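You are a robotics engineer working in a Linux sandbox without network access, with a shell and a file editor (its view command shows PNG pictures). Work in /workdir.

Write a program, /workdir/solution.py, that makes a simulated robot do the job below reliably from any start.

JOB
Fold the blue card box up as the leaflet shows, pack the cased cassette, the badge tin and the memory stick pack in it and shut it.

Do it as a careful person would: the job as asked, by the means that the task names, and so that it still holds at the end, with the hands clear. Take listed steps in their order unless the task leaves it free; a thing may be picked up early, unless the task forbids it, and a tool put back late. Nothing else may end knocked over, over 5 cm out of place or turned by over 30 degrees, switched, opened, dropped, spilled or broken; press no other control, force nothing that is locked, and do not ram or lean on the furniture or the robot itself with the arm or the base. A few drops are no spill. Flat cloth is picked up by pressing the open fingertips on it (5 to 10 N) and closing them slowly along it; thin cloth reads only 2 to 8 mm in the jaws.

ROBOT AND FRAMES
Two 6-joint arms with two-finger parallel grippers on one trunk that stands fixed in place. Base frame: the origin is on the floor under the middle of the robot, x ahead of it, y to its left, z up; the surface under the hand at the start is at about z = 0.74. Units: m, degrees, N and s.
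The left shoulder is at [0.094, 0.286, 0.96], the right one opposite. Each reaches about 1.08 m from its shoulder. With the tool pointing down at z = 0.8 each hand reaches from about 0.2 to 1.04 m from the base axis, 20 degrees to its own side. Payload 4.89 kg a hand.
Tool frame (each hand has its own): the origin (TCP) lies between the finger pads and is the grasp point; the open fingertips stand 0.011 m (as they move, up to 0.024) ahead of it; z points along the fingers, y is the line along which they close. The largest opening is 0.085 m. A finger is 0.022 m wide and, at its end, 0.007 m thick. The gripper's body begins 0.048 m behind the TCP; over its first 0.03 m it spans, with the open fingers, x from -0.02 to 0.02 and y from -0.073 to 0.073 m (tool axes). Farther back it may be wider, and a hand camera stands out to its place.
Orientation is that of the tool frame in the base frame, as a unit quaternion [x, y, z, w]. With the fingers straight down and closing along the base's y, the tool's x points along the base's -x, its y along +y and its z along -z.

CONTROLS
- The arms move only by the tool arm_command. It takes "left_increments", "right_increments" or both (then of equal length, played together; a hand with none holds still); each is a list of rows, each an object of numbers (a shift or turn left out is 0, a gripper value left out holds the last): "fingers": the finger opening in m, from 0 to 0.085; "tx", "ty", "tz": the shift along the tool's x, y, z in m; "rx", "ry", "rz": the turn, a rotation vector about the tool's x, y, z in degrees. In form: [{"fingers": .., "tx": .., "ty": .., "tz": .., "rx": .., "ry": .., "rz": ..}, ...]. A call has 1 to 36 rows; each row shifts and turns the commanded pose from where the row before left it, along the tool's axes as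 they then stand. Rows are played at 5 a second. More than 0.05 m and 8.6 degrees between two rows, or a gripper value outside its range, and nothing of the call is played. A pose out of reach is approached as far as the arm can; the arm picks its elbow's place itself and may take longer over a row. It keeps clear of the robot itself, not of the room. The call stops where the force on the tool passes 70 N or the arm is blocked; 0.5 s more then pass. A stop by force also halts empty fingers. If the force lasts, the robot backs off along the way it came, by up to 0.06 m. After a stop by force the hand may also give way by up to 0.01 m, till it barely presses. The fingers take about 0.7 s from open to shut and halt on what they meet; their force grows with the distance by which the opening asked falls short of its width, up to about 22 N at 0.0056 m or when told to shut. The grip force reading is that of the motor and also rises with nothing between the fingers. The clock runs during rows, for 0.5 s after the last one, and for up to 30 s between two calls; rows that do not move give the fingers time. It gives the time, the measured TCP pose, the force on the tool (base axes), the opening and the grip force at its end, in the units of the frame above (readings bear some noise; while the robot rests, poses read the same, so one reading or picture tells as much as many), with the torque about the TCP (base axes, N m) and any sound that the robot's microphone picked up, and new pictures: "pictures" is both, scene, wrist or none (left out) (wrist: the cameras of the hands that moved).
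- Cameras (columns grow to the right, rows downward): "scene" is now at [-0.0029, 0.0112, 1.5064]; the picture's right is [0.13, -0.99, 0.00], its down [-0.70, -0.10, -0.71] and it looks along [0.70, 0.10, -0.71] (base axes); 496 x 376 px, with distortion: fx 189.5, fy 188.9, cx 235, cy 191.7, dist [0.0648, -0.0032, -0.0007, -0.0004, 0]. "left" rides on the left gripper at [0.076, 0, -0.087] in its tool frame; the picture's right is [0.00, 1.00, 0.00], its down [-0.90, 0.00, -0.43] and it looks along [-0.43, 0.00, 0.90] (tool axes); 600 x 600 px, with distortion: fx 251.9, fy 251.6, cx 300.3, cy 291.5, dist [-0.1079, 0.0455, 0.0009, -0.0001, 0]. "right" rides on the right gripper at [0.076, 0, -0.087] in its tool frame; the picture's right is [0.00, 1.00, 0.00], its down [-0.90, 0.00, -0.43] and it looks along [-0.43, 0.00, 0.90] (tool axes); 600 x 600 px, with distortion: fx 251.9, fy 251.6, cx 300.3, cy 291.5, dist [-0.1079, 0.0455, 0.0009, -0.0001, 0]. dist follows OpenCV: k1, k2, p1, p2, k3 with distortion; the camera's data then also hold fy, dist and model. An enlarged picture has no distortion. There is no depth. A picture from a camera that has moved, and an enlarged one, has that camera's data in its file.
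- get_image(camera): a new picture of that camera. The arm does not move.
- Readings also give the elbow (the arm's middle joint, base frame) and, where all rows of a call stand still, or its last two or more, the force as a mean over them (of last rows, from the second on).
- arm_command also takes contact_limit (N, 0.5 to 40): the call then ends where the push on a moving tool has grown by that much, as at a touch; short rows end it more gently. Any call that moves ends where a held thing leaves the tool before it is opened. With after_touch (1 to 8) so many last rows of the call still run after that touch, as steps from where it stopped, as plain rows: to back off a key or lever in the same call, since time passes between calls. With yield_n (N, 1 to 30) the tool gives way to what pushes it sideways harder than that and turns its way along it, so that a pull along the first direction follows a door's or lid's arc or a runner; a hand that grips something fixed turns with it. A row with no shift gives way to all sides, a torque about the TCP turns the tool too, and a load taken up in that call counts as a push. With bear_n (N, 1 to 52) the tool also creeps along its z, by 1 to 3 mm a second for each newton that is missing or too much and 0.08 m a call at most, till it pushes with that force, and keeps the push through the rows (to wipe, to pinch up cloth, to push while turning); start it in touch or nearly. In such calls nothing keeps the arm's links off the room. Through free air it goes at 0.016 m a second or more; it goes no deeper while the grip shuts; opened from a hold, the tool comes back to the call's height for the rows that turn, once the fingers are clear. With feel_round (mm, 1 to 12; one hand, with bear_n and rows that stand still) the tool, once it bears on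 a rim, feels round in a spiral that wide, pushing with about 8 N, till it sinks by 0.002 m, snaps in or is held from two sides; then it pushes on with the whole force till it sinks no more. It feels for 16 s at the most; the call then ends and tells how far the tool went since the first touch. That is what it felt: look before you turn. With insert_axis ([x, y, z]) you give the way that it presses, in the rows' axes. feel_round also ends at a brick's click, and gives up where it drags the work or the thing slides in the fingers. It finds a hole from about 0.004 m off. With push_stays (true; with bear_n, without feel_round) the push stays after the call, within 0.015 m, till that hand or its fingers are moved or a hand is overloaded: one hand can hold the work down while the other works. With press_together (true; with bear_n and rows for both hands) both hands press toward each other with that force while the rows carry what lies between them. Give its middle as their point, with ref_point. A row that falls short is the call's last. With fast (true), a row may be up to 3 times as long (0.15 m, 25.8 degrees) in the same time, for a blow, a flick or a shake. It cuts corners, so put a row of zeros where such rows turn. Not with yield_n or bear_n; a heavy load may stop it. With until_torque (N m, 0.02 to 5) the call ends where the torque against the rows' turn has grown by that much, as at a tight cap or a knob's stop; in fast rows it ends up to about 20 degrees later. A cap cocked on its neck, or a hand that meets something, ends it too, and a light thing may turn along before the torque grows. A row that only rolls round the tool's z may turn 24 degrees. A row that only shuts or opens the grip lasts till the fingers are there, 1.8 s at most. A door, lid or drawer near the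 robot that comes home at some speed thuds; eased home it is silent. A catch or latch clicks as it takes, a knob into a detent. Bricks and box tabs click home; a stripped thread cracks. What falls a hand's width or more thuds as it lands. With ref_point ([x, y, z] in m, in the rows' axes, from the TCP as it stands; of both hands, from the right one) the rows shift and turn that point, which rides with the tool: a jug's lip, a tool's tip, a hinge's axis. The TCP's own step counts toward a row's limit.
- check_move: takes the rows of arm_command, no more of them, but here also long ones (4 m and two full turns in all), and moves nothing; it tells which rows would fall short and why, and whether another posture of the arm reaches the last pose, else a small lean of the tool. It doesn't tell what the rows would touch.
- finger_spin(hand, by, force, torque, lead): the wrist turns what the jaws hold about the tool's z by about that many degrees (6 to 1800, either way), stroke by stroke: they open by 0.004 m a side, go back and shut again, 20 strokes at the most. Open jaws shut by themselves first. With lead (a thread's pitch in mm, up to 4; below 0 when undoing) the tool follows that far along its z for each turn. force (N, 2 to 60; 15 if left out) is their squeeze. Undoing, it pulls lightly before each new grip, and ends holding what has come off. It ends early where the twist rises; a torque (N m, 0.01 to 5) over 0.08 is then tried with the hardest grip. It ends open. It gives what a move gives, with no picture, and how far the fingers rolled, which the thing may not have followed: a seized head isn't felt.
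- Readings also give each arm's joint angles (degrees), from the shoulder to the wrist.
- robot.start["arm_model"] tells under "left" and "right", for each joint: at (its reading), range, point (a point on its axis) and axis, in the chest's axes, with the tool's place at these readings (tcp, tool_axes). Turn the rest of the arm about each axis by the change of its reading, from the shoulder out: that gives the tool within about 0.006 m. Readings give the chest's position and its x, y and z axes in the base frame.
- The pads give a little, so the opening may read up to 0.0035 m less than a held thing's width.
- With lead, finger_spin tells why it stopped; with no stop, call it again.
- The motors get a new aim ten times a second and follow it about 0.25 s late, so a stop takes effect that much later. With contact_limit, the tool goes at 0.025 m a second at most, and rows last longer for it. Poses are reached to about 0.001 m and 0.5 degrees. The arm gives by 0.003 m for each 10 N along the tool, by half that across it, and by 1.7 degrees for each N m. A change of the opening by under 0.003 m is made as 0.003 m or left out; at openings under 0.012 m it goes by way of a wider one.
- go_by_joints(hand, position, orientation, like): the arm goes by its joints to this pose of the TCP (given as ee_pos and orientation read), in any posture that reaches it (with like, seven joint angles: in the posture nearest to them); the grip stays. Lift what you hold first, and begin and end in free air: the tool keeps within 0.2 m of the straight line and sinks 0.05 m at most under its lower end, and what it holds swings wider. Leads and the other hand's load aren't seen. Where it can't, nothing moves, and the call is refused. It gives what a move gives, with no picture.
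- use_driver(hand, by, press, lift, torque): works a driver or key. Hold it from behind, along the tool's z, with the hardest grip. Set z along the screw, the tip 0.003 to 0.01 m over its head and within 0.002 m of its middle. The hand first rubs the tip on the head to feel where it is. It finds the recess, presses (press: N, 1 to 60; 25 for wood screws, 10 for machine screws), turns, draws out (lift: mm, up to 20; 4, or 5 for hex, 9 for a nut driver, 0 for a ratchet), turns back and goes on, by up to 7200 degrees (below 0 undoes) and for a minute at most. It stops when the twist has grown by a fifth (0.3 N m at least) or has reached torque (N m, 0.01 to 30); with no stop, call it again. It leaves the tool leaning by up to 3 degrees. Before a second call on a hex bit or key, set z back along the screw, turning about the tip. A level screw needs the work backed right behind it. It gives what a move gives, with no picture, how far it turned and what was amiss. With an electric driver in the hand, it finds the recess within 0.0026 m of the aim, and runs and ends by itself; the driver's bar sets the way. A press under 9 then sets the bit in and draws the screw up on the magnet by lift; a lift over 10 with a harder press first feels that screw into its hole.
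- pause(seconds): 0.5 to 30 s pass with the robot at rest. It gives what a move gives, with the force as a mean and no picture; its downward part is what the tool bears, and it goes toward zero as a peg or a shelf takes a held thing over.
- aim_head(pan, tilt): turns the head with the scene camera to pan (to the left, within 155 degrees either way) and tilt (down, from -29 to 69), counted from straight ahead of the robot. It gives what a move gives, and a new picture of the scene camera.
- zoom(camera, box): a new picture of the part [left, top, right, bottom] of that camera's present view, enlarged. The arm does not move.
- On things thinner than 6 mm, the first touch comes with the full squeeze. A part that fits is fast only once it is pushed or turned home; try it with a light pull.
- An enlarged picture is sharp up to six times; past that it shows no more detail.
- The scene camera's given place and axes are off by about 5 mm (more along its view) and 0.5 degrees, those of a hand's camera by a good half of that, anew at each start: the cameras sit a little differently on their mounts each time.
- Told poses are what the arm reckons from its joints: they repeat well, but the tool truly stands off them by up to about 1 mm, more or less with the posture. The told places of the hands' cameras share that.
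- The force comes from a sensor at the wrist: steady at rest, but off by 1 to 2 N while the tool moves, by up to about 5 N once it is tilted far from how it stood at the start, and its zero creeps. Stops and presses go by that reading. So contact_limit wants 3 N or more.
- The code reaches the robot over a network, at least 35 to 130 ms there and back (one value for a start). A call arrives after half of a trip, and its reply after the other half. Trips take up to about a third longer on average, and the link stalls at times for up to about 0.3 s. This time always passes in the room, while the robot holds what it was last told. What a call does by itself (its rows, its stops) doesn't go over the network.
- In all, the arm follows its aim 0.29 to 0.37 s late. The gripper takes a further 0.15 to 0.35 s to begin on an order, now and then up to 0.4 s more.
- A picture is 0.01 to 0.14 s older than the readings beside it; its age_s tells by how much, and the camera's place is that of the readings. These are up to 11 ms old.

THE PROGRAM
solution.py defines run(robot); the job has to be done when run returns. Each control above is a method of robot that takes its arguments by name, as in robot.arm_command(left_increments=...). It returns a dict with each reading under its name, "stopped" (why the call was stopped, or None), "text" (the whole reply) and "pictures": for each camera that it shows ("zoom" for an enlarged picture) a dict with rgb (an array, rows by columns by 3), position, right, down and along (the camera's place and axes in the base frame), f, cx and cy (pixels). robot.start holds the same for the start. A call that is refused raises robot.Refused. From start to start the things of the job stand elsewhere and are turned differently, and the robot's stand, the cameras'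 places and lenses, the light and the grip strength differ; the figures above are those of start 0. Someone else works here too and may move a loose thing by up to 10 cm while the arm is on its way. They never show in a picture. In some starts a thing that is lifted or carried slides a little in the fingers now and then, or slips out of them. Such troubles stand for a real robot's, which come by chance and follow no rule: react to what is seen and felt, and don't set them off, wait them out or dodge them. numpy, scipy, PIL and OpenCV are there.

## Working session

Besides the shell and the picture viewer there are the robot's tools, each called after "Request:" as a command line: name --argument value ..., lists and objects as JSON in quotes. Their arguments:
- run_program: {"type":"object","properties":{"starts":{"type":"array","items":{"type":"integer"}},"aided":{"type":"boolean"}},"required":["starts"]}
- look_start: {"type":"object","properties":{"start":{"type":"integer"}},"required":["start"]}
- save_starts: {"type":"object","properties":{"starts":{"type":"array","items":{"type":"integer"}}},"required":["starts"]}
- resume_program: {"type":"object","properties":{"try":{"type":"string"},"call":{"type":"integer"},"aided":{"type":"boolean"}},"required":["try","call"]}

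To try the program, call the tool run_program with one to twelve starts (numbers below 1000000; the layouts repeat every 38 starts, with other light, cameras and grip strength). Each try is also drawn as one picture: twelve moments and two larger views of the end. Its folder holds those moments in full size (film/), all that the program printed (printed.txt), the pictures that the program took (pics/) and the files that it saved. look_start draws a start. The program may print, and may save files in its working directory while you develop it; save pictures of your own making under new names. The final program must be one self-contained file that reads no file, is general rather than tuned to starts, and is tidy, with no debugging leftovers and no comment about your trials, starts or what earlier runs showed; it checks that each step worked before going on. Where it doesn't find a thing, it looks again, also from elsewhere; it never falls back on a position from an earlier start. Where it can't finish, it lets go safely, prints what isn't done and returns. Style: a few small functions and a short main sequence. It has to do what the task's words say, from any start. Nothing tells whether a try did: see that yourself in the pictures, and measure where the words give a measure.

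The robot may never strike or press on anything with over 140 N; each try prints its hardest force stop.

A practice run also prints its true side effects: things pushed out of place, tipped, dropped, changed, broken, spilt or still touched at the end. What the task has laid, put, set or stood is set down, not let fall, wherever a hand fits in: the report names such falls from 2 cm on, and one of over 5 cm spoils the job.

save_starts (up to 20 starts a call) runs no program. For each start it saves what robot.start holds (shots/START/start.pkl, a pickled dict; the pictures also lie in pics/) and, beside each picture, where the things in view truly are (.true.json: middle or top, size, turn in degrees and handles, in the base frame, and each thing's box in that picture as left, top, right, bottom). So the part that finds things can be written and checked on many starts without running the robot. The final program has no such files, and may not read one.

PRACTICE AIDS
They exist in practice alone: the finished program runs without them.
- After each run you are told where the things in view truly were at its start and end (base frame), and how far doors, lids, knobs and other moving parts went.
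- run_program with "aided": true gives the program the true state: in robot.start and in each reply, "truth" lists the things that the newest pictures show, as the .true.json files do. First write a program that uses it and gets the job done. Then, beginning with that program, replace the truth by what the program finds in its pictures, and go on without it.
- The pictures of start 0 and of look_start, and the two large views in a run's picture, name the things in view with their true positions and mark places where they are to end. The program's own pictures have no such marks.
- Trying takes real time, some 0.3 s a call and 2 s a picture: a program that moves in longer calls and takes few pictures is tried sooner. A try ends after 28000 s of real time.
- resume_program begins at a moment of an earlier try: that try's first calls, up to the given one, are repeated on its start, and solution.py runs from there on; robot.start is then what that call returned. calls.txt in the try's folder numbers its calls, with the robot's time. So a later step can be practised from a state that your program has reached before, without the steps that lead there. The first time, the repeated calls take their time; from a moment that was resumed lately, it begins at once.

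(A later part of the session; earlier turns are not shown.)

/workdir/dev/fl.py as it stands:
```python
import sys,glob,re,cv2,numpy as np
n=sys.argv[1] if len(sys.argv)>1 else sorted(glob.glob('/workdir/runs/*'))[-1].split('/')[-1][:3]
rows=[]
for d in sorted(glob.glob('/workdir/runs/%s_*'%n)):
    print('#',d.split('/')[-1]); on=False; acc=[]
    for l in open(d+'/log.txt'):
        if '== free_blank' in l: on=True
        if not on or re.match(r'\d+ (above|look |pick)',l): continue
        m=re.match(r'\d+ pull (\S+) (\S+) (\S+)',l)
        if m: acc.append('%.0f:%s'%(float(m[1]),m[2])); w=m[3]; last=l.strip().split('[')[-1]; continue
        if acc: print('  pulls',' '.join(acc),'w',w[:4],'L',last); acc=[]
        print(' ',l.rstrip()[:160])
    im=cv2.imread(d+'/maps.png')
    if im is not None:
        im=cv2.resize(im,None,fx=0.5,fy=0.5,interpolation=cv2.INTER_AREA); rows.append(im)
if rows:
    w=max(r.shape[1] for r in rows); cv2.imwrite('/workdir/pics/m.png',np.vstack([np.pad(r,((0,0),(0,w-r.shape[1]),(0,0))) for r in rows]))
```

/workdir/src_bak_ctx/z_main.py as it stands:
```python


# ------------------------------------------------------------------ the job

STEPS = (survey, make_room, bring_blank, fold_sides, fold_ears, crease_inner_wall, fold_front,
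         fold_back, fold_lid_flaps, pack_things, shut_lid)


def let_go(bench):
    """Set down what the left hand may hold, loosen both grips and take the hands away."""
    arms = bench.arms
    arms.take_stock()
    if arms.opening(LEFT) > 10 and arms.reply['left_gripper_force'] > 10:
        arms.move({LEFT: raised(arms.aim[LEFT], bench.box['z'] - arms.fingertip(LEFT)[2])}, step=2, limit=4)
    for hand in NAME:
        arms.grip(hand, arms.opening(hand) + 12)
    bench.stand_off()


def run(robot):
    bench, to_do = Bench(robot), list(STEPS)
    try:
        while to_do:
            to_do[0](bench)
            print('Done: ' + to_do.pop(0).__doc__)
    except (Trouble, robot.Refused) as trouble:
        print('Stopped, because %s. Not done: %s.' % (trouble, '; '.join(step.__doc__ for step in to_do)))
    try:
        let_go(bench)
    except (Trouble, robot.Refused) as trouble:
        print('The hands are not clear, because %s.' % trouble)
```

Request:
run_program --starts '[41,48,86,46]' --aided true

```text
start 41: the program ran to its end; ended at 205 s after 109 calls; force stops 0; side effects: none; picture: runs/086_start41/film.png
truly, at the start (base frame, m): blue card box middle [0.732, -0.173, 0.742], turned 161.0 degrees; cased cassette middle [0.784, 0.055, 0.775], turned 34.0 degrees; blue card box inside top [0.732, -0.175, 0.743], turned 161.0 degrees; badge tin middle [0.651, 0.184, 0.749], turned -104.0 degrees; memory stick pack middle [0.663, 0.079, 0.748], turned -23.0 degrees; blue card box back wall middle [0.699, -0.267, 0.742], turned to 0.4 degrees (shut 90.0, open 0.0); blue card box lid middle [0.668, -0.356, 0.743], turned to 0.4 degrees (shut 90.0, open 0.0); blue card box left back ear middle [0.811, -0.306, 0.742],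 turned to -0.0 degrees (shut 90.0, open 0.0); tape echo mix knob middle [0.7, 0.256, 0.778], turned to 135.0 degrees (shut 0.0, open 270.0); blue card box left lid wing middle [0.77, -0.395, 0.743], turned to 0.0 degrees (shut 90.0, open 0.0); tape echo repeat knob middle [0.7, 0.298, 0.778], turned to 135.0 degrees (shut 0.0, open 270.0); blue card box left side middle [0.845, -0.213, 0.742], turned to -0.0 degrees (shut 90.0, open 0.0); blue card box right back ear middle [0.587, -0.227, 0.742], turned to 0.0 degrees (shut 90.0, open 0.0); blue card box lid flap middle [0.638, -0.44, 0.744], turned to -0.0 degrees (shut 90.0, open 0.0); blue card box right lid wing middle [0.564, -0.322, 0.743], turned to -0.0 degrees (shut 90.0, open 0.0); tape echo time knob middle [0.7, 0.34, 0.778], turned to 135.0 degrees (shut 0.0, open 270.0)
truly, at the end (base frame, m): blue card box middle [0.719, -0.126, 0.741], turned 163.0 degrees; cased cassette middle [0.587, 0.382, 0.775], turned 0.0 degrees; blue card box inside top [0.719, -0.128, 0.743], turned 163.0 degrees; badge tin middle [0.651, 0.184, 0.749], turned -104.0 degrees; memory stick pack middle [0.589, 0.251, 0.748], turned -1.0 degrees
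truly, parts that move: blue card box back wall turns from 90 (shut) to 0 (open) degrees: 0.4 at the start, 0 to 0.4 on the way, 0 at the end; blue card box lid turns from 90 (shut) to 0 (open) degrees: 0.4 at the start, -0 to 0.4 on the way, -0 at the end; blue card box left back ear turns from 90 (shut) to 0 (open) degrees: -0 at the start, -0 to 0.4 on the way, 0.4 at the end; tape echo mix knob turns from 0 (shut) to 270 (open) degrees: 135 at the start, 135 to 135 on the way, 135 at the end; blue card box left lid wing turns from 90 (shut) to 0 (open) degrees: 0 at the start, 0 to 0.3 on the way, 0.3 at the end; tape echo repeat knob turns from 0 (shut) to 270 (open) degrees: 135 at the start, 135 to 135 on the way, 135 at the end; blue card box left side turns from 90 (shut) to 0 (open) degrees: -0 at the start, -0 to 0.4 on the way, 0.4 at the end; blue card box right back ear turns from 90 (shut) to 0 (open) degrees: 0 at the start, 0 to 0.4 on the way, 0.4 at the end

start 48: the program ran to its end; ended at 456 s after 233 calls; force stops 1, the hardest at 70 N; side effects: set box lid is still touched; merch tee is still touched; picture: runs/086_start48/film.png
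truly, at the start (base frame, m): blue card box middle [0.644, -0.154, 0.742], turned -171.0 degrees; cased cassette middle [0.753, 0.02, 0.775], turned -26.0 degrees; blue card box inside top [0.644, -0.156, 0.743], turned -171.0 degrees; badge tin middle [0.546, 0.116, 0.749], turned -11.0 degrees; memory stick pack middle [0.674, 0.127, 0.748], turned -12.0 degrees; cover nut middle [0.654, 0.34, 0.855], turned -90.0 degrees; blue card box right lid wing middle [0.566, -0.365, 0.743], turned to -0.0 degrees (shut 90.0, open 0.0); blue card box lid middle [0.673, -0.345, 0.743], turned to 0.8 degrees (shut 90.0, open 0.0); tape echo mix knob middle [0.6, 0.256, 0.778], turned to 135.0 degrees (shut 0.0, open 270.0); head cover middle [0.654, 0.34, 0.827], turned -90.0 degrees; blue card box back wall middle [0.659, -0.252, 0.742], turned to 0.3 degrees (shut 90.0, open 0.0); blue card box right back ear middle [0.541, -0.27, 0.742], turned to 0.0 degrees (shut 90.0, open 0.0); tape echo repeat knob middle [0.6, 0.298, 0.778], turned to 135.0 degrees (shut 0.0, open 270.0); blue card box lid flap middle [0.687, -0.434, 0.745], turned to -0.0 degrees (shut 90.0, open 0.0); tape echo time knob middle [0.6, 0.34, 0.778], turned to 135.0 degrees (shut 0.0, open 270.0); blue card box left lid wing middle [0.781, -0.331, 0.743], turned to -0.0 degrees (shut 90.0, open 0.0)
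truly, at the end (base frame, m): blue card box middle [0.626, -0.098, 0.741], turned -167.0 degrees; cased cassette middle [0.491, 0.435, 0.775], turned 0.0 degrees; blue card box inside top [0.627, -0.1, 0.743], turned -167.0 degrees; badge tin middle [0.489, 0.346, 0.749], turned -11.0 degrees; memory stick pack middle [0.491, 0.256, 0.748], turned 0.0 degrees; blue card box lid middle [0.668, -0.287, 0.743], turned to 1.5 degrees (shut 90.0, open 0.0); teal t-shirt middle [0.665, -0.566, 0.758], its own corners (two of the hem, then the upper outer ends) [[0.598, -0.605, 0.746], [0.638, -0.571, 0.742], [0.689, -0.609, 0.741], [0.658, -0.396, 0.749]], the middle of its top edge [0.714, -0.526, 0.742], 28% lying open; blue card box right lid wing middle [0.563, -0.314, 0.744], turned to 1.4 degrees (shut 90.0, open 0.0); blue card box back wall middle [0.648, -0.195, 0.741], turned to -0.0 degrees (shut 90.0, open 0.0); blue card box lid flap middle [0.688, -0.374, 0.746], turned to 0.5 degrees (shut 90.0, open 0.0); blue card box right back ear middle [0.532, -0.221, 0.742], turned to 1.2 degrees (shut 90.0, open 0.0); blue card box left lid wing middle [0.776, -0.266, 0.744], turned to 0.6 degrees (shut 90.0, open 0.0); blue card box left back ear middle [0.764, -0.169, 0.742], turned to 1.0 degrees (shut 90.0, open 0.0); blue card box right side middle [0.51, -0.124, 0.742], turned to 0.5 degrees (shut 90.0, open 0.0); blue card box left side middle [0.743, -0.073, 0.742], turned to 0.5 degrees (shut 90.0, open 0.0); blue card box front wall middle [0.605, -0.002, 0.741], turned to -0.0 degrees (shut 90.0, open 0.0)
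truly, parts that move: blue card box right lid wing turns from 90 (shut) to 0 (open) degrees: -0 at the start, -0 to 1.4 on the way, 1.4 at the end; blue card box lid turns from 90 (shut) to 0 (open) degrees: 0.8 at the start, 0 to 1.5 on the way, 1.5 at the end; tape echo mix knob turns from 0 (shut) to 270 (open) degrees: 135 at the start, 135 to 135 on the way, 135 at the end; blue card box back wall turns from 90 (shut) to 0 (open) degrees: 0.3 at the start, -0.1 to 0.9 on the way, -0 at the end; blue card box right back ear turns from 90 (shut) to 0 (open) degrees: 0 at the start, 0 to 1.2 on the way, 1.2 at the end; tape echo repeat knob turns from 0 (shut) to 270 (open) degrees: 135 at the start, 135 to 135 on the way, 135 at the end; blue card box lid flap turns from 90 (shut) to 0 (open) degrees: -0 at the start, -0 to 9.4 on the way, 0.5 at the end; tape echo time knob turns from 0 (shut) to 270 (open) degrees: 135 at the start, 135 to 135 on the way, 135 at the end

start 86: the program ran to its end; ended at 794 s after 407 calls; force stops 0; side effects: none; picture: runs/086_start86/film.png
truly, at the start (base frame, m): blue card box middle [0.644, -0.154, 0.742], turned -171.0 degrees; cased cassette middle [0.753, 0.019, 0.775], turned -26.0 degrees; blue card box inside top [0.644, -0.156, 0.743], turned -171.0 degrees; badge tin middle [0.546, 0.116, 0.749], turned -11.0 degrees; memory stick pack middle [0.674, 0.127, 0.748], turned -12.0 degrees; cover nut middle [0.654, 0.34, 0.855], turned -90.0 degrees; head cover middle [0.654, 0.34, 0.827], turned -90.0 degrees; tape echo mix knob middle [0.6, 0.256, 0.778], turned to 135.0 degrees (shut 0.0, open 270.0); tape echo repeat knob middle [0.6, 0.298, 0.778], turned to 135.0 degrees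 (shut 0.0, open 270.0); tape echo time knob middle [0.6, 0.34, 0.778], turned to 135.0 degrees (shut 0.0, open 270.0); tape echo middle [0.689, 0.34, 0.8], turned -90.0 degrees; blue card box right back ear middle [0.541, -0.27, 0.742], turned to 0.0 degrees (shut 90.0, open 0.0); blue card box right lid wing middle [0.566, -0.365, 0.743], turned to -0.0 degrees (shut 90.0, open 0.0); blue card box right side middle [0.526, -0.172, 0.742], turned to -0.0 degrees (shut 90.0, open 0.0); blue card box back wall middle [0.659, -0.252, 0.742], turned to 0.3 degrees (shut 90.0, open 0.0); blue card box lid middle [0.673, -0.345, 0.743], turned to 0.8 degrees (shut 90.0, open 0.0)
truly, at the end (base frame, m): blue card box middle [0.632, -0.102, 0.741], turned -165.0 degrees; cased cassette middle [0.491, 0.435, 0.775], turned -1.0 degrees; blue card box inside top [0.632, -0.104, 0.743], turned -165.0 degrees; badge tin middle [0.49, 0.347, 0.749], turned -11.0 degrees; memory stick pack middle [0.491, 0.255, 0.748], turned -1.0 degrees; cracked pinch roller middle [0.59, 0.53, 0.747], turned -90.0 degrees; cover nut middle [0.654, 0.34, 0.855], turned -90.0 degrees; tape echo time knob middle [0.6, 0.34, 0.778], turned to 135.0 degrees (shut 0.0, open 270.0); head cover middle [0.654, 0.34, 0.827], turned -90.0 degrees
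truly, parts that move: tape echo mix knob turns from 0 (shut) to 270 (open) degrees: 135 at the start, 135 to 135 on the way, 135 at the end; tape echo repeat knob turns from 0 (shut) to 270 (open) degrees: 135 at the start, 135 to 135 on the way, 135 at the end; tape echo time knob turns from 0 (shut) to 270 (open) degrees: 135 at the start, 135 to 135 on the way, 135 at the end; blue card box right back ear turns from 90 (shut) to 0 (open) degrees: 0 at the start, 0 to 1.2 on the way, 0.3 at the end; blue card box right lid wing turns from 90 (shut) to 0 (open) degrees: -0 at the start, -0 to 1.3 on the way, 1 at the end; blue card box right side turns from 90 (shut) to 0 (open) degrees: -0 at the start, -0 to 0.6 on the way, 0.6 at the end; blue card box back wall turns from 90 (shut) to 0 (open) degrees: 0.3 at the start, -0.1 to 0.8 on the way, 0.5 at the end; blue card box lid turns from 90 (shut) to 0 (open) degrees: 0.8 at the start, 0 to 1.4 on the way, 1 at the end

start 46: the program ran to its end; ended at 233 s after 123 calls; force stops 0; side effects: none; picture: runs/086_start46/film.png
truly, at the start (base frame, m): blue card box middle [0.696, 0.012, 0.742], turned -172.0 degrees; cased cassette middle [0.873, 0.161, 0.775], turned -17.0 degrees; blue card box inside top [0.697, 0.01, 0.743], turned -172.0 degrees; badge tin middle [0.582, 0.261, 0.749], turned -68.0 degrees; memory stick pack middle [0.758, 0.257, 0.748], turned -137.0 degrees; blue card box right back ear middle [0.592, -0.103, 0.741], turned to 0.0 degrees (shut 90.0, open 0.0); blue card box right side middle [0.578, -0.005, 0.742], turned to 0.0 degrees (shut 90.0, open 0.0); blue card box right lid wing middle [0.616, -0.198, 0.742], turned to -0.0 degrees (shut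 90.0, open 0.0); blue card box back wall middle [0.71, -0.087, 0.742], turned to 0.1 degrees (shut 90.0, open 0.0); blue card box lid middle [0.723, -0.18, 0.742], turned to 0.6 degrees (shut 90.0, open 0.0); blue card box right front ear middle [0.564, 0.096, 0.742], turned to -0.0 degrees (shut 90.0, open 0.0); tape echo mix knob middle [0.7, 0.406, 0.778], turned to 135.0 degrees (shut 0.0, open 270.0); tape echo repeat knob middle [0.7, 0.448, 0.778], turned to 135.0 degrees (shut 0.0, open 270.0); cover nut middle [0.754, 0.49, 0.855], turned -90.0 degrees; blue card box lid flap middle [0.736, -0.268, 0.743], turned to 0.1 degrees (shut 90.0, open 0.0); blue card box front wall middle [0.682, 0.11, 0.742], turned to -0.0 degrees (shut 90.0, open 0.0)
truly, at the end (base frame, m): blue card box middle [0.69, 0.061, 0.741], turned -172.0 degrees; cased cassette middle [0.591, 0.53, 0.775], turned 0.0 degrees; blue card box inside top [0.69, 0.059, 0.743], turned -172.0 degrees; badge tin middle [0.59, 0.441, 0.749], turned -68.0 degrees; memory stick pack middle [0.589, 0.351, 0.748], turned 180.0 degrees
truly, parts that move: blue card box right back ear turns from 90 (shut) to 0 (open) degrees: 0 at the start, 0 to 0.5 on the way, 0.5 at the end; blue card box right side turns from 90 (shut) to 0 (open) degrees: 0 at the start, 0 to 0.6 on the way, 0.6 at the end; blue card box right lid wing turns from 90 (shut) to 0 (open) degrees: -0 at the start, -0 to -0 on the way, -0 at the end; blue card box back wall turns from 90 (shut) to 0 (open) degrees: 0.1 at the start, 0 to 0.1 on the way, 0 at the end; blue card box lid turns from 90 (shut) to 0 (open) degrees: 0.6 at the start, -0 to 0.6 on the way, -0 at the end; blue card box right front ear turns from 90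 (shut) to 0 (open) degrees: -0 at the start, -0 to 0.3 on the way, 0.3 at the end; tape echo mix knob turns from 0 (shut) to 270 (open) degrees: 135 at the start, 135 to 135 on the way, 135 at the end; tape echo repeat knob turns from 0 (shut) to 270 (open) degrees: 135 at the start, 135 to 135 on the way, 135 at the end
```

```bash
cd /workdir; python3 dev/fl.py
```

```text
# 086_start41
  23 == free_blank t=44
  25 caught 220 [-110.8  254. ]
  29 teal 4619 [0. 0.] T [0. 0.][0. 0. 0. 0. 0.]
  30 caught 219 [-110.8  254. ]
  34 teal 4621 [ 0.1 -0.2] T [0. 0.][0. 0. 0. 0. 0.]
  91 drag [-18.5  52. ] 0
  98 caught 0
  102 teal 4718 [-1.7  3.4] T [0. 2.][1. 0. 0. 5. 1.]
  107 teal 4729 [-1.5  3.2] T [0. 2.][1. 0. 0. 5. 1.]
  109 == after t=205
  109 done t=205
# 086_start46
  23 == free_blank t=43
  25 caught 122 [-28.7 302.5]
  29 teal 4598 [0. 0.] T [0. 0.][0. 0. 0. 0. 0.]
  30 caught 124 [-28.8 302.3]
  34 teal 4609 [-0.2  0. ] T [0. 0.][0. 0. 0. 0. 0.]
  104 drag [-11.1  53.8] 0
  105   STOP stopped in row 3 (left hand): the held thing left the tool; the commanded pose is now the
  112 caught 0
  116 teal 4792 [-2.   6.7] T [-1.  4.][ 3.  2.  1. 13.  4.]
  121 teal 4786 [-1.7  6.7] T [-1.  4.][ 3.  2.  1. 13.  4.]
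  123 == after t=233
  123 done t=233
# 086_start48
  23 == free_blank t=41
  25 caught 286 [ 27.4 294.8]
  29 teal 4447 [0. 0.] T [0. 0.][0. 0. 0. 0. 0.]
  30 caught 288 [ 27.3 294.7]
  34 teal 4439 [ 0.2 -0. ] T [0. 0.][0. 0. 0. 0. 0.]
  104 drag [-13.   53.5] 0
  105   STOP stopped in row 3 (left hand): the held thing left the tool; the commanded pose is now the
  112 caught 267 [ 25.1 294.4]
  116 teal 5174 [-1.8 21.7] T [-1. 13.][ 6.  3.  1. 51.  8.]
  133 drag [-6.7 32.7] 0
  140 caught 267 [ 26.5 294.3]
  144 teal 5593 [-3.9 34. ] T [-3. 20.][ 6.  3.  1. 76. 13.]
  pulls 15:4 30:5 45:6 60:6 75:7 w 6.10 L -10.   2.  52.]
  175 caught 221 [ 20.9 293.5]
  179 teal 5267 [-3.  13.8] T [-4.  3.][13. 19.  5. 61.  6.]
  196   STOP stopped in row 3 (left hand): the held thing left the tool; the commanded pose is now the
  197 drag [-7.  40.3] 0
  204 caught 286 [ 29.1 293. ]
  208 teal 5893 [-11.9  37.7] T [-9. 20.][13. 17.  5. 96. 19.]
  pulls 15:1 30:4 45:6 60:13 75:23 87:29 96:31 104:39 w 3.5 L   1. -22.  48.]
  233   STOP stopped in row 2 (left hand): the force on the tool passed its limit at 70 N (the readings
  233 FAILED t recent call last):
    File "solution.py", line 1546, in run
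      try: st(b)
           ~~^^^
    File "solution.py", line 1016, in free_blank
      tug(bench, caught, way)
      ~~~^^^^^^^^^^^^^^^^^^^^
    File "solution.py", line 974, in tug
      arms.move({RIGHT: jaws(travel, 8)}, step=4)
      ~~~~~~~~~^^^^^^^^^^^^^^^^^^^^^^^^^^^^^^^^^^
    File "solution.py", line 1516, in w
      r=fn(*a,**k); after(r,*a,**k); return r
    File "solution.py", line 210, in move
      raise Trouble('an arm was stopped: ' + stop)
  <run_path>.Trouble: an arm was stopped: stopped in row 2 (left hand): the force on the tool passed its limit at 70 N (the readings are from after the stop); the
  
  233 FAILED in free_blank Trouble('an arm was stopped: stopped in row 2 (left hand): the force on the tool passed its limit at 70 N (the readings are from after 
# 086_start86
  23 == free_blank t=44
  25 caught 289 [ 27.4 294.4]
  29 teal 4303 [0. 0.] T [0. 0.][0. 0. 0. 0. 0.]
  30 caught 286 [ 27.2 294.5]
  34 teal 4294 [-0.   0.1] T [0. 0.][0. 0. 0. 0. 0.]
  127 drag [-12.7  53.5] 0
  134 caught 260 [ 23.8 294.4]
  138 teal 4967 [-1.5 19.3] T [-1. 12.][ 6.  2.  2. 48.  7.]
  155 drag [-8.  34.9] 0
  162 caught 276 [ 24.7 294. ]
  166 teal 5383 [-3.7 32.5] T [-3. 19.][ 6.  2.  2. 74. 13.]
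  pulls 15:2 30:4 45:4 60:6 75:5 w 4.8 L -6.  3. 48.]
  196 caught 284 [ 21.1 297.9]
  200 teal 4386 [  6.4 -21. ] T [  5. -19.][22. 32. 18. 37. 18.]
  217 drag [-16.2  75.1] 0
  224 caught 194 [ 25.1 294.7]
  228 teal 5151 [1.8 0.6] T [  4. -13.][21. 32. 17. 32. 17.]
  245 drag [-10.   53.8] 0
  246   STOP stopped in row 3 (left hand): the held thing left the tool; the commanded pose is now the
  253 caught 231 [ 34.3 295.1]
  257 teal 5133 [1.9 2.7] T [ 2. -3.][21. 29. 16. 24.  5.]
  274 drag [-7.3 52.1] 0
  275   STOP stopped in row 3 (left hand): the held thing left the tool; the commanded pose is now the
  282 caught 248 [ 30.4 293.3]
  286 teal 5767 [-0.  19.1] T [2. 1.][20. 29. 16. 75.  5.]
  303 drag [-4.2 35.8] 0
  310 caught 236 [ 28.7 293.6]
  314 teal 6127 [-5.3 33.1] T [-1. 12.][ 18.  26.  14. 103.  10.]
  pulls 15:4 30:13 45:24 56:12 71:19 84:25 95:33 103:25 114:33 121:38 127:1 w 0.0 L   0. -16.  49.]
  352 caught 159 [ 20.  295.7]
  356 teal 5965 [-3.5 29.2] T [0. 8.][22. 28. 12. 86. 22.]
  pulls 15:4 30:11 45:12 60:20 73:26 83:30 92:0 w 0.0 L   1. -12.  50.]
  379   STOP stopped in row 4 (right hand): the held thing left the tool; the commanded pose is now the
  394 teal 6178 [-3.1 33.3] T [ 0. 10.][22. 28. 12. 83. 33.]
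  407 teal 5626 [-3.9 -5.8] T [  2. -25.][43. 52. 30. 43. 34.]
  407 FAILED Traceback (most recent call last):
    File "solution.py", line 1546, in run
      try: st(b)
           ~~^^^
    File "solution.py", line 1020, in free_blank
      raise Trouble('the shirt does not come off the blank')
  <run_path>.Trouble: the shirt does not come off the blank
  
  407 FAILED in free_blank Trouble('the shirt does not come off the blank')
```

View /workdir/pics/m.png

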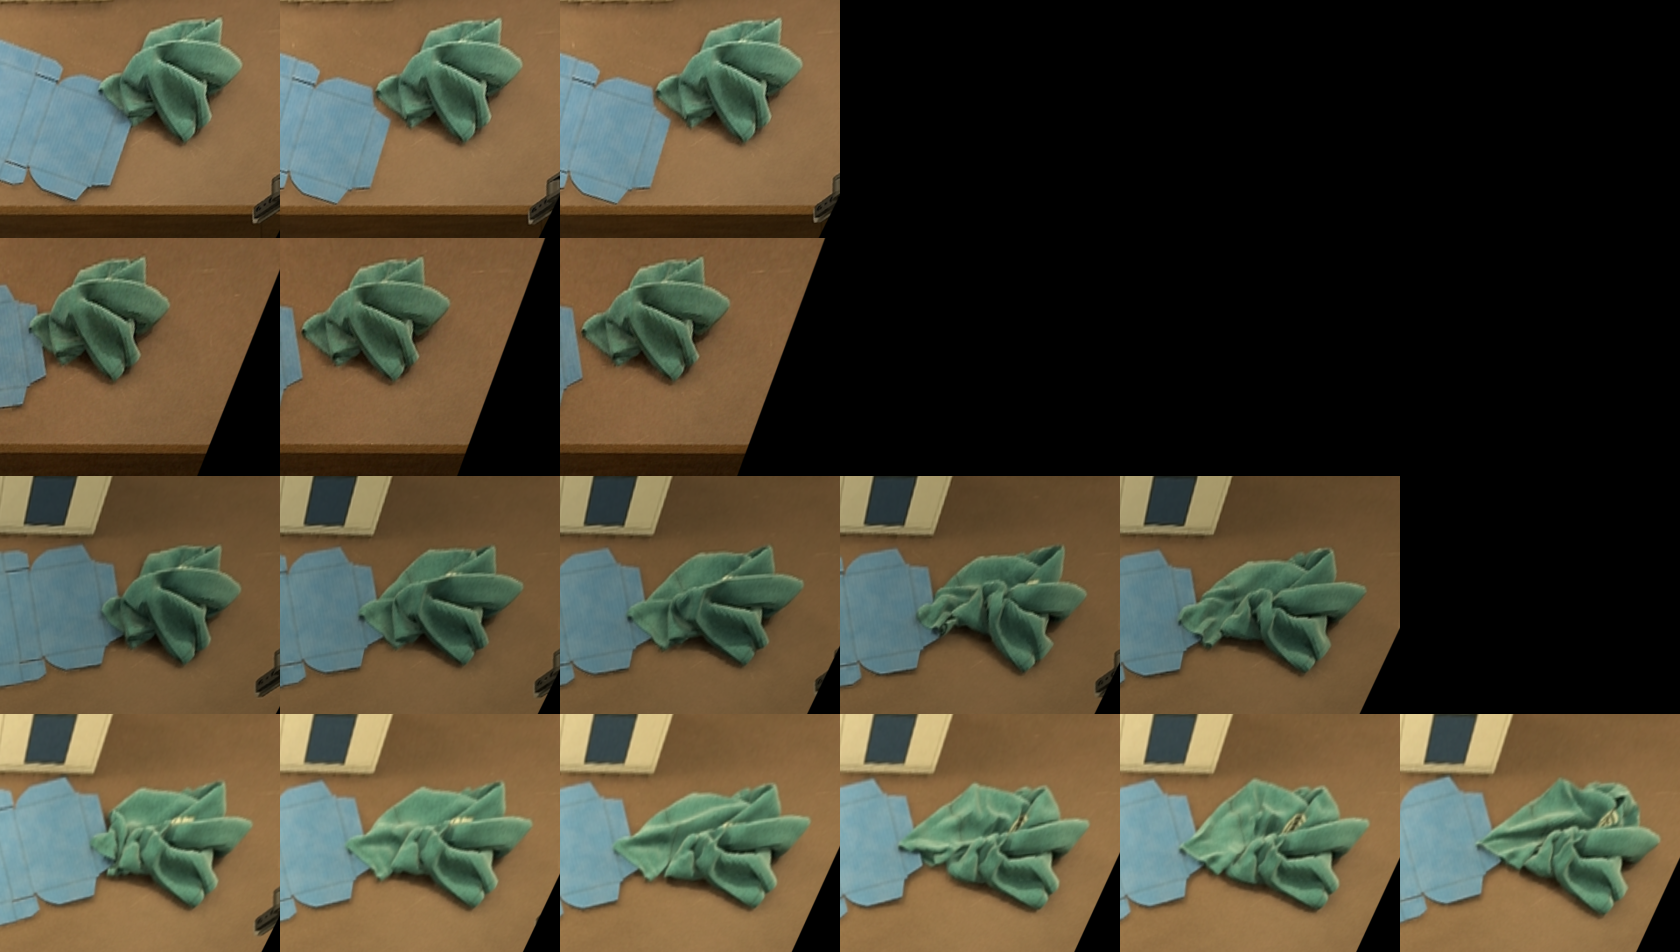

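```bash
cd /workdir; ls; ls src dev; wc -l src/*.py; cat src/f_tshirt.py
```

```text
__pycache__
dev
pics
runs
shots
solution.py
src
src_bak_ctx
start0
summ.py
dev:
all.sh
ds.py
e1.py
e10.py
e11.py
e12.py
e13.py
e14.py
e15.py
e16.py
e17.py
e18.py
e19.py
e2.py
e3.py
e4.py
e5.py
e6.py
e7.py
e8.py
e9.py
exp.py
exp_base.py
exp_free.py
exp_shirt.py
f1.py
f2.py
f3.py
f4.py
f5.py
final.sh
fl.py
hooks.py
ik.py
l.sh
lay.py
lg.sh
lg2.sh
lib0.py
mk.py
mk.sh
mont.py
off.py
pl.sh
sh.py
t1.py
t10.py
t11.py
t12.py
t13.py
t14.py
t15.py
t16.py
t2.py
t3.py
t4.py
t5.py
t6.py
t7.py
t8.py
t9.py
vis0.py
x.sh
x1.py
x2.py

src:
a_core.py
b_model.py
c_vision.py
d_bench.py
e_things.py
f_start.py
f_tshirt.py
g_fold.py
h_front.py
i_lid.py
j_pack.py
z_main.py
  218 src/a_core.py
   96 src/b_model.py
  235 src/c_vision.py
  182 src/d_bench.py
   92 src/e_things.py
   98 src/f_start.py
   99 src/f_tshirt.py
  131 src/g_fold.py
  125 src/h_front.py
  146 src/i_lid.py
   51 src/j_pack.py
   31 src/z_main.py
 1504 total


# ------------------------------------------------------------------ a shirt that has caught on the blank

def shirt_points(bench, reach):
    """Points of the table, 3 mm apart, where the shirt shows within this reach of the blank."""
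    corners = np.vstack(panel_corners(bench.box))
    view = bench.close_up([corners], reach)
    xs, ys = (np.arange(max(low - reach, least), high + reach, 3) for low, high, least
              in zip(corners.min(0), corners.max(0), (bench.edge, -1000)))
    teal = np.uint8(view.top_view(view.teal(), xs, ys, bench.box['z']) > 0.5)
    _, labels = cv2.connectedComponents(cv2.morphologyEx(teal, cv2.MORPH_OPEN, np.ones((3, 3))))
    largest = labels == 1 + np.bincount(labels.ravel(), minlength=2)[1:].argmax()
    return np.array([bench.spot(xs[i], ys[j]) for i, j in np.argwhere(largest)]).reshape(-1, 3)


def caught_cloth(bench):
    """The points of the shirt that lie on the blank or touch it."""
    points = shirt_points(bench, 40)
    return points[np.any([within(name, bench.frame.local(points), 9) for name in PANELS], 0)]


def pinch_cloth(bench, line):
    """Gather the cloth at a frame's origin in the right hand's jaws. Gives the hand's pose along that frame."""
    arms = bench.arms

    def jaws(u, z, opening=None):
        return line.tip(u, 0, z, attitude(0, 8, 0), opening, 0)

    arms.move({RIGHT: [jaws(0, 160, 70), jaws(0, 80)]})
    arms.move({RIGHT: jaws(0, -4)}, step=5, limit=14)
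    arms.move({RIGHT: [jaws(0, 3 - opening / 11, opening) for opening in range(60, -1, -10)]})
    arms.grip(RIGHT, 0)
    arms.move({RIGHT: jaws(0, 9)}, step=5)
    return jaws


def tug(bench, caught, way):
    """Hold the blank down and draw the cloth beside it away, no harder than the hold can bear."""
    arms = bench.arms
    line = Frame(caught.mean(0), np.degrees(np.arctan2(way[1], way[0])))
    border = line.local(border_points(placements(bench.box), slice(None), 0 * IS_CUT))
    spots = [line.point(line.local(caught)[:, 0].min() - back, 0) for back in range(45, 200, 10)]
    spot = min(spots, key=lambda spot: max(np.linalg.norm(spot - shoulder(spot)), 985))
    hold = bench.square(*spot[:2]).tip(0, 0, CARD + 5, attitude(-90, 35, 200))
    arms.move({LEFT: raised(hold, 90)})
    arms.press(LEFT, hold, 20)
    jaws = pinch_cloth(bench, Frame(line.point(border[np.abs(border[:, 1]) < 18, 0].max() + 43, 0), line.yaw))
    arms.push(LEFT, arms.aim[LEFT], -Z, 33)
    travel, pulls = 0, [0]
    while travel < (150 if max(pulls) > 12 else 75) and pulls[-1] < 47 and np.linalg.norm(arms.force(LEFT)) < 63:
        travel += np.clip((52 - pulls[-1]) / 2.5, 4, 15)
        arms.move({RIGHT: jaws(travel, 8)}, step=4)
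        pulls.append(-arms.force(RIGHT) @ way)
        print('pull', travel, round(pulls[-1]), arms.opening(RIGHT), arms.force(LEFT).round())
        if pulls[-1] < 4 and max(pulls) > 12:
            break
    if max(pulls) > 12:
        arms.move({RIGHT: jaws(min(travel, 45), 12)}, step=6)
    arms.grip(RIGHT, WIDE)
    arms.move({LEFT: raised(hold, 8)}, step=3)


def return_shirt(bench, home):
    """Draw the shirt back until its middle is where it was."""
    for _ in range(4):
        bench.stand_off()
        middle = shirt_points(bench, 400).mean(0)
        off = home - middle
        if np.linalg.norm(off) < 20:
            return
        jaws = pinch_cloth(bench, bench.square(*(middle + 30 * unit(off))[:2]))
        bench.arms.move({RIGHT: Pose(jaws(0, 20).position + unit(off) * min(1.6 * np.linalg.norm(off), 90))}, step=8)
        bench.arms.grip(RIGHT, WIDE)


def free_blank(bench):
    """get the blank clear of the shirt"""
    bench.stand_off()
    if not len(caught_cloth(bench)):
        return
    home = shirt_points(bench, 400).mean(0)
    for _ in range(9):
        caught, middle = caught_cloth(bench), shirt_points(bench, 400).mean(0)
        if not len(caught):
            return_shirt(bench, home)
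            bench.stand_off()
            return bench.find_right_limit()
        way = unit(middle - caught.mean(0))
        followed = (home - middle) @ way
        if followed < 25:
            make_room(bench, 110)
            drag(bench, way * max(followed - 55, -90), 0)
        else:
            tug(bench, caught, way)
        find_dragged(bench)
        bench.stand_off()
    return_shirt(bench, home)
    raise Trouble('the shirt does not come off the blank')
```

```bash
cd /workdir; cat src/a_core.py; cat src/z_main.py
```

```text
"""Fold the blue card box, pack the cassette, the badge tin and the memory stick pack, and shut it.

Lengths are in mm and angles in degrees. The box's frame has its origin on the table under the
middle of the base, with u to the right and v toward the lid. Card springs back, so every crease
is bent past its goal, held there, and then measured with the scene camera.
"""
import re
from collections import namedtuple

import cv2
import numpy as np
from scipy.optimize import least_squares
from scipy.spatial.transform import Rotation

X, Y, Z = np.eye(3)
LEFT, RIGHT = -1, 1
NAME = {LEFT: 'left', RIGHT: 'right'}
CARD = 3.0                       # thickness of the card
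WIDE = 85                        # the jaws' largest opening
FINGER = 10.3                    # half the width of a finger
STIFFNESS = 3.3                  # N for each mm that a pressing hand is overdriven, at the most

Pose = namedtuple('Pose', 'position rotation opening', defaults=(None, None, None))


class Trouble(Exception):
    """A step cannot be finished."""


# ------------------------------------------------------------------ geometry

def cos(angle):
    return np.cos(np.radians(angle))


def sin(angle):
    return np.sin(np.radians(angle))


def unit(vector):
    return vector / np.linalg.norm(vector, axis=-1, keepdims=True)


def turn(axis, angle):
    return Rotation.from_rotvec(np.multiply(axis, angle), degrees=True).as_matrix()


def nearest(angle, reference, period=360):
    return reference + (angle - reference + period / 2) % period - period / 2


def attitude(spin=0, lean=0, toward=0):
    """Fingers down, the hand's back leaning toward an azimuth (0: +u, 90: +v).

    At spin 0 the jaws close along u and the camera is on the -v side; at +90 it is on the +u side.
    """
    return turn(turn(Z, toward) @ Y, lean) @ turn(Z, spin + 90) @ np.diag([-1.0, 1, -1])


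def finger_reach(opening):
    """How far the fingertips stand ahead of the tool point at this opening."""
    return np.sqrt(57.15 ** 2 - (opening / 2 - 5.5) ** 2) - 32.6


class Frame:
    """A level frame on the table."""

    def __init__(self, origin, yaw):
        self.origin, self.yaw, self.axes = np.array(origin, float), yaw, turn(Z, yaw)

    def point(self, u, v, z=0):
        return self.origin + self.axes @ [u, v, z]

    def local(self, point):
        return (point - self.origin) @ self.axes

    def tip(self, u, v, z, held, opening=0, shaped=None):
        """The pose that puts the fingertips (as they stand at the opening `shaped`) at u, v, z."""
        rotation = self.axes @ held
        reach = finger_reach(opening if shaped is None else shaped)
        return Pose(self.point(u, v, z) - rotation[:, 2] * reach, rotation, opening)


def raised(pose, height):
    return pose._replace(position=pose.position + Z * height)


def abreast(pose, start, end):
    """The pose on the line from start to end that is nearest to this one."""
    way = end.position - start.position
    share = (pose.position - start.position) @ way / (way @ way + 1e-9)
    swing = Rotation.from_matrix(end.rotation @ start.rotation.T).as_rotvec(degrees=True)
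    return Pose(start.position + share * way, turn(swing, np.clip(share, -1, 1)) @ start.rotation)


# ------------------------------------------------------------------ arms

class Arms:
    """Drives the hands through absolute poses and keeps the robot's last reply."""

    def __init__(self, robot):
        self.robot, self.reply, self.heard = robot, robot.start, ''
        self.take_stock()

    def take_stock(self):
        self.aim = {hand: self.pose(hand) for hand in NAME}

    def pose(self, hand):
        return Pose(1000 * np.array(self.reply[NAME[hand] + '_ee_pos']),
                    Rotation.from_quat(self.reply[NAME[hand] + '_orientation']).as_matrix())

    def force(self, hand):
        return np.array(self.reply[NAME[hand] + '_wrist_force'])

    def opening(self, hand):
        return 1000 * self.reply[NAME[hand] + '_width']

    def fingertip(self, hand):
        position, rotation, _ = self.pose(hand)
        return position + rotation[:, 2] * finger_reach(self.opening(hand))

    def note(self, reply):
        self.reply = reply
        self.heard += ''.join(line for line in reply['text'].splitlines() if line.startswith('heard'))

    def wait(self, seconds):
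        self.note(self.robot.pause(seconds=seconds))

    def grip(self, hand, opening):
        self.move({hand: [Pose(opening=opening)] * 3})

    def push(self, hand, pose, way, force):
        """From the free pose where the hand is, on to `pose` and along `way` until it pushes with this force."""
        zero, depth = self.force(hand), 0
        for _ in range(6):
            missing = force + (self.force(hand) - zero) @ way
            if missing < 0.07 * force:
                break
            depth = min(depth + min(missing, 38) / STIFFNESS, 26)
            self.move({hand: pose._replace(position=pose.position + way * depth)}, step=3)
        return missing < 0.3 * force

    def press(self, hand, pose, force):
        """Come down on what lies under `pose` and bear on it."""
        self.move({hand: raised(pose, 9)})
        if not self.push(hand, pose, -Z, force):
            raise Trouble('nothing was felt under the %s hand' % NAME[hand])

    def lift(self, hand, height, step=15):
        """Raise the fingertips to a height in the base frame."""
        rise = height - self.aim[hand].position[2] - self.aim[hand].rotation[2, 2] * finger_reach(self.opening(hand))
        if rise > 1:
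            self.move({hand: raised(self.aim[hand], rise)._replace(opening=None)}, step=step)

    def rows(self, paths, step, twist):
        """Split the hands' waypoints into rows of equal number that are short enough."""
        rows, at = {hand: [] for hand in paths}, dict(self.aim)
        for i in range(max(map(len, paths.values()))):
            legs = {}
            for hand, path in paths.items():
                goal = path[i] if i < len(path) else Pose()
                shift = 0 * Z if goal.position is None else goal.position - at[hand].position
                swing = 0 * Z if goal.rotation is None else Rotation.from_matrix(
                    goal.rotation @ at[hand].rotation.T).as_rotvec(degrees=True)
                legs[hand] = shift, swing, goal.opening
            count = int(np.ceil(max(max(np.linalg.norm(shift) / step, np.linalg.norm(swing) / twist, 0.5)
                                    for shift, swing, _ in legs.values()) - 1e-6))
            for hand, (shift, swing, opening) in legs.items():
                rows[hand] += [Pose(at[hand].position + shift * k, turn(swing, k) @ at[hand].rotation, opening)
                               for k in np.arange(1, count + 1) / count]
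                at[hand] = rows[hand][-1]
        return rows

    def increments(self, hand, poses):
        result, at = [], self.aim[hand]
        for pose in poses:
            shift = (pose.position - at.position) @ at.rotation / 1000
            swing = Rotation.from_matrix(at.rotation.T @ pose.rotation).as_rotvec(degrees=True)
            result.append(dict(zip(('tx', 'ty', 'tz', 'rx', 'ry', 'rz'), map(float, [*shift, *swing]))))
            if pose.opening is not None:
                result[-1]['fingers'] = float(np.clip(pose.opening, 0, WIDE)) / 1000
            at = pose
        return result

    def move(self, paths, step=40, twist=8, limit=None, carrying=False):
        """Move through the waypoints. Gives 'touch' at the force limit, 'lost' if the load goes, else None."""
        paths = {hand: [path] if isinstance(path, Pose) else list(path) for hand, path in paths.items()}
        rows, restarts = self.rows(paths, step, twist), 0
        options = {'contact_limit': limit} if limit else {}
        while any(rows.values()):
            now = {hand: poses[:36] for hand, poses in rows.items()}
            self.note(self.robot.arm_command(pictures='none', **options, **{
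                NAME[hand] + '_increments': self.increments(hand, poses) for hand, poses in now.items()}))
            stop, aim = self.reply['stopped'], self.aim
            if not stop:
                for hand, poses in now.items():
                    aim[hand], rows[hand] = poses[-1], rows[hand][36:]
                    if (NAME[hand] + ' hand out of reach' in self.reply['text']
                            and np.linalg.norm(self.pose(hand).position - poses[-1].position) > 4):
                        aim[hand] = self.pose(hand)
                rows = self.rows(rows, 40, 8)
                continue
            done = int(re.search(r'row (\d+)|$', stop)[1] or 1) - 1
            self.take_stock()
            if "row's line" in stop:
                for hand, poses in now.items():
                    self.aim[hand] = abreast(self.aim[hand], ([aim[hand]] + poses)[done], poses[done])
                return 'touch'
            if 'held thing left' not in stop:
                raise Trouble('an arm was stopped: ' + stop)
            if carrying:
                return 'lost'
            # Card that slides out from between open jaws also ends a call: go on from there.
            restarts += 1
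            if restarts > 40:
                raise Trouble('an arm keeps being stopped: ' + stop)
            rows = self.rows({hand: rows[hand][done:] if hand in rows else [aim[hand]] for hand in NAME}, 40, 8)
        return None


# ------------------------------------------------------------------ the job

STEPS = (survey, free_blank, make_room, bring_blank, fold_sides, fold_ears, crease_inner_wall,
         fold_front, fold_back, fold_lid_flaps, pack_things, shut_lid)


def let_go(bench):
    """Set down what the left hand may hold, loosen both grips and take the hands away."""
    arms = bench.arms
    arms.take_stock()
    if arms.opening(LEFT) > 10 and arms.reply['left_gripper_force'] > 10:
        arms.move({LEFT: raised(arms.aim[LEFT], bench.box['z'] - arms.fingertip(LEFT)[2])}, step=2, limit=4)
    for hand in NAME:
        arms.grip(hand, arms.opening(hand) + 12)
    bench.stand_off()


def run(robot):
    bench, to_do = Bench(robot), list(STEPS)
    try:
        while to_do:
            to_do[0](bench)
            print('Done: ' + to_do.pop(0).__doc__)
    except (Trouble, robot.Refused) as trouble:
        print('Stopped, because %s. Not done: %s.' % (trouble, '; '.join(step.__doc__ for step in to_do)))
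    try:
        let_go(bench)
    except (Trouble, robot.Refused) as trouble:
        print('The hands are not clear, because %s.' % trouble)
```

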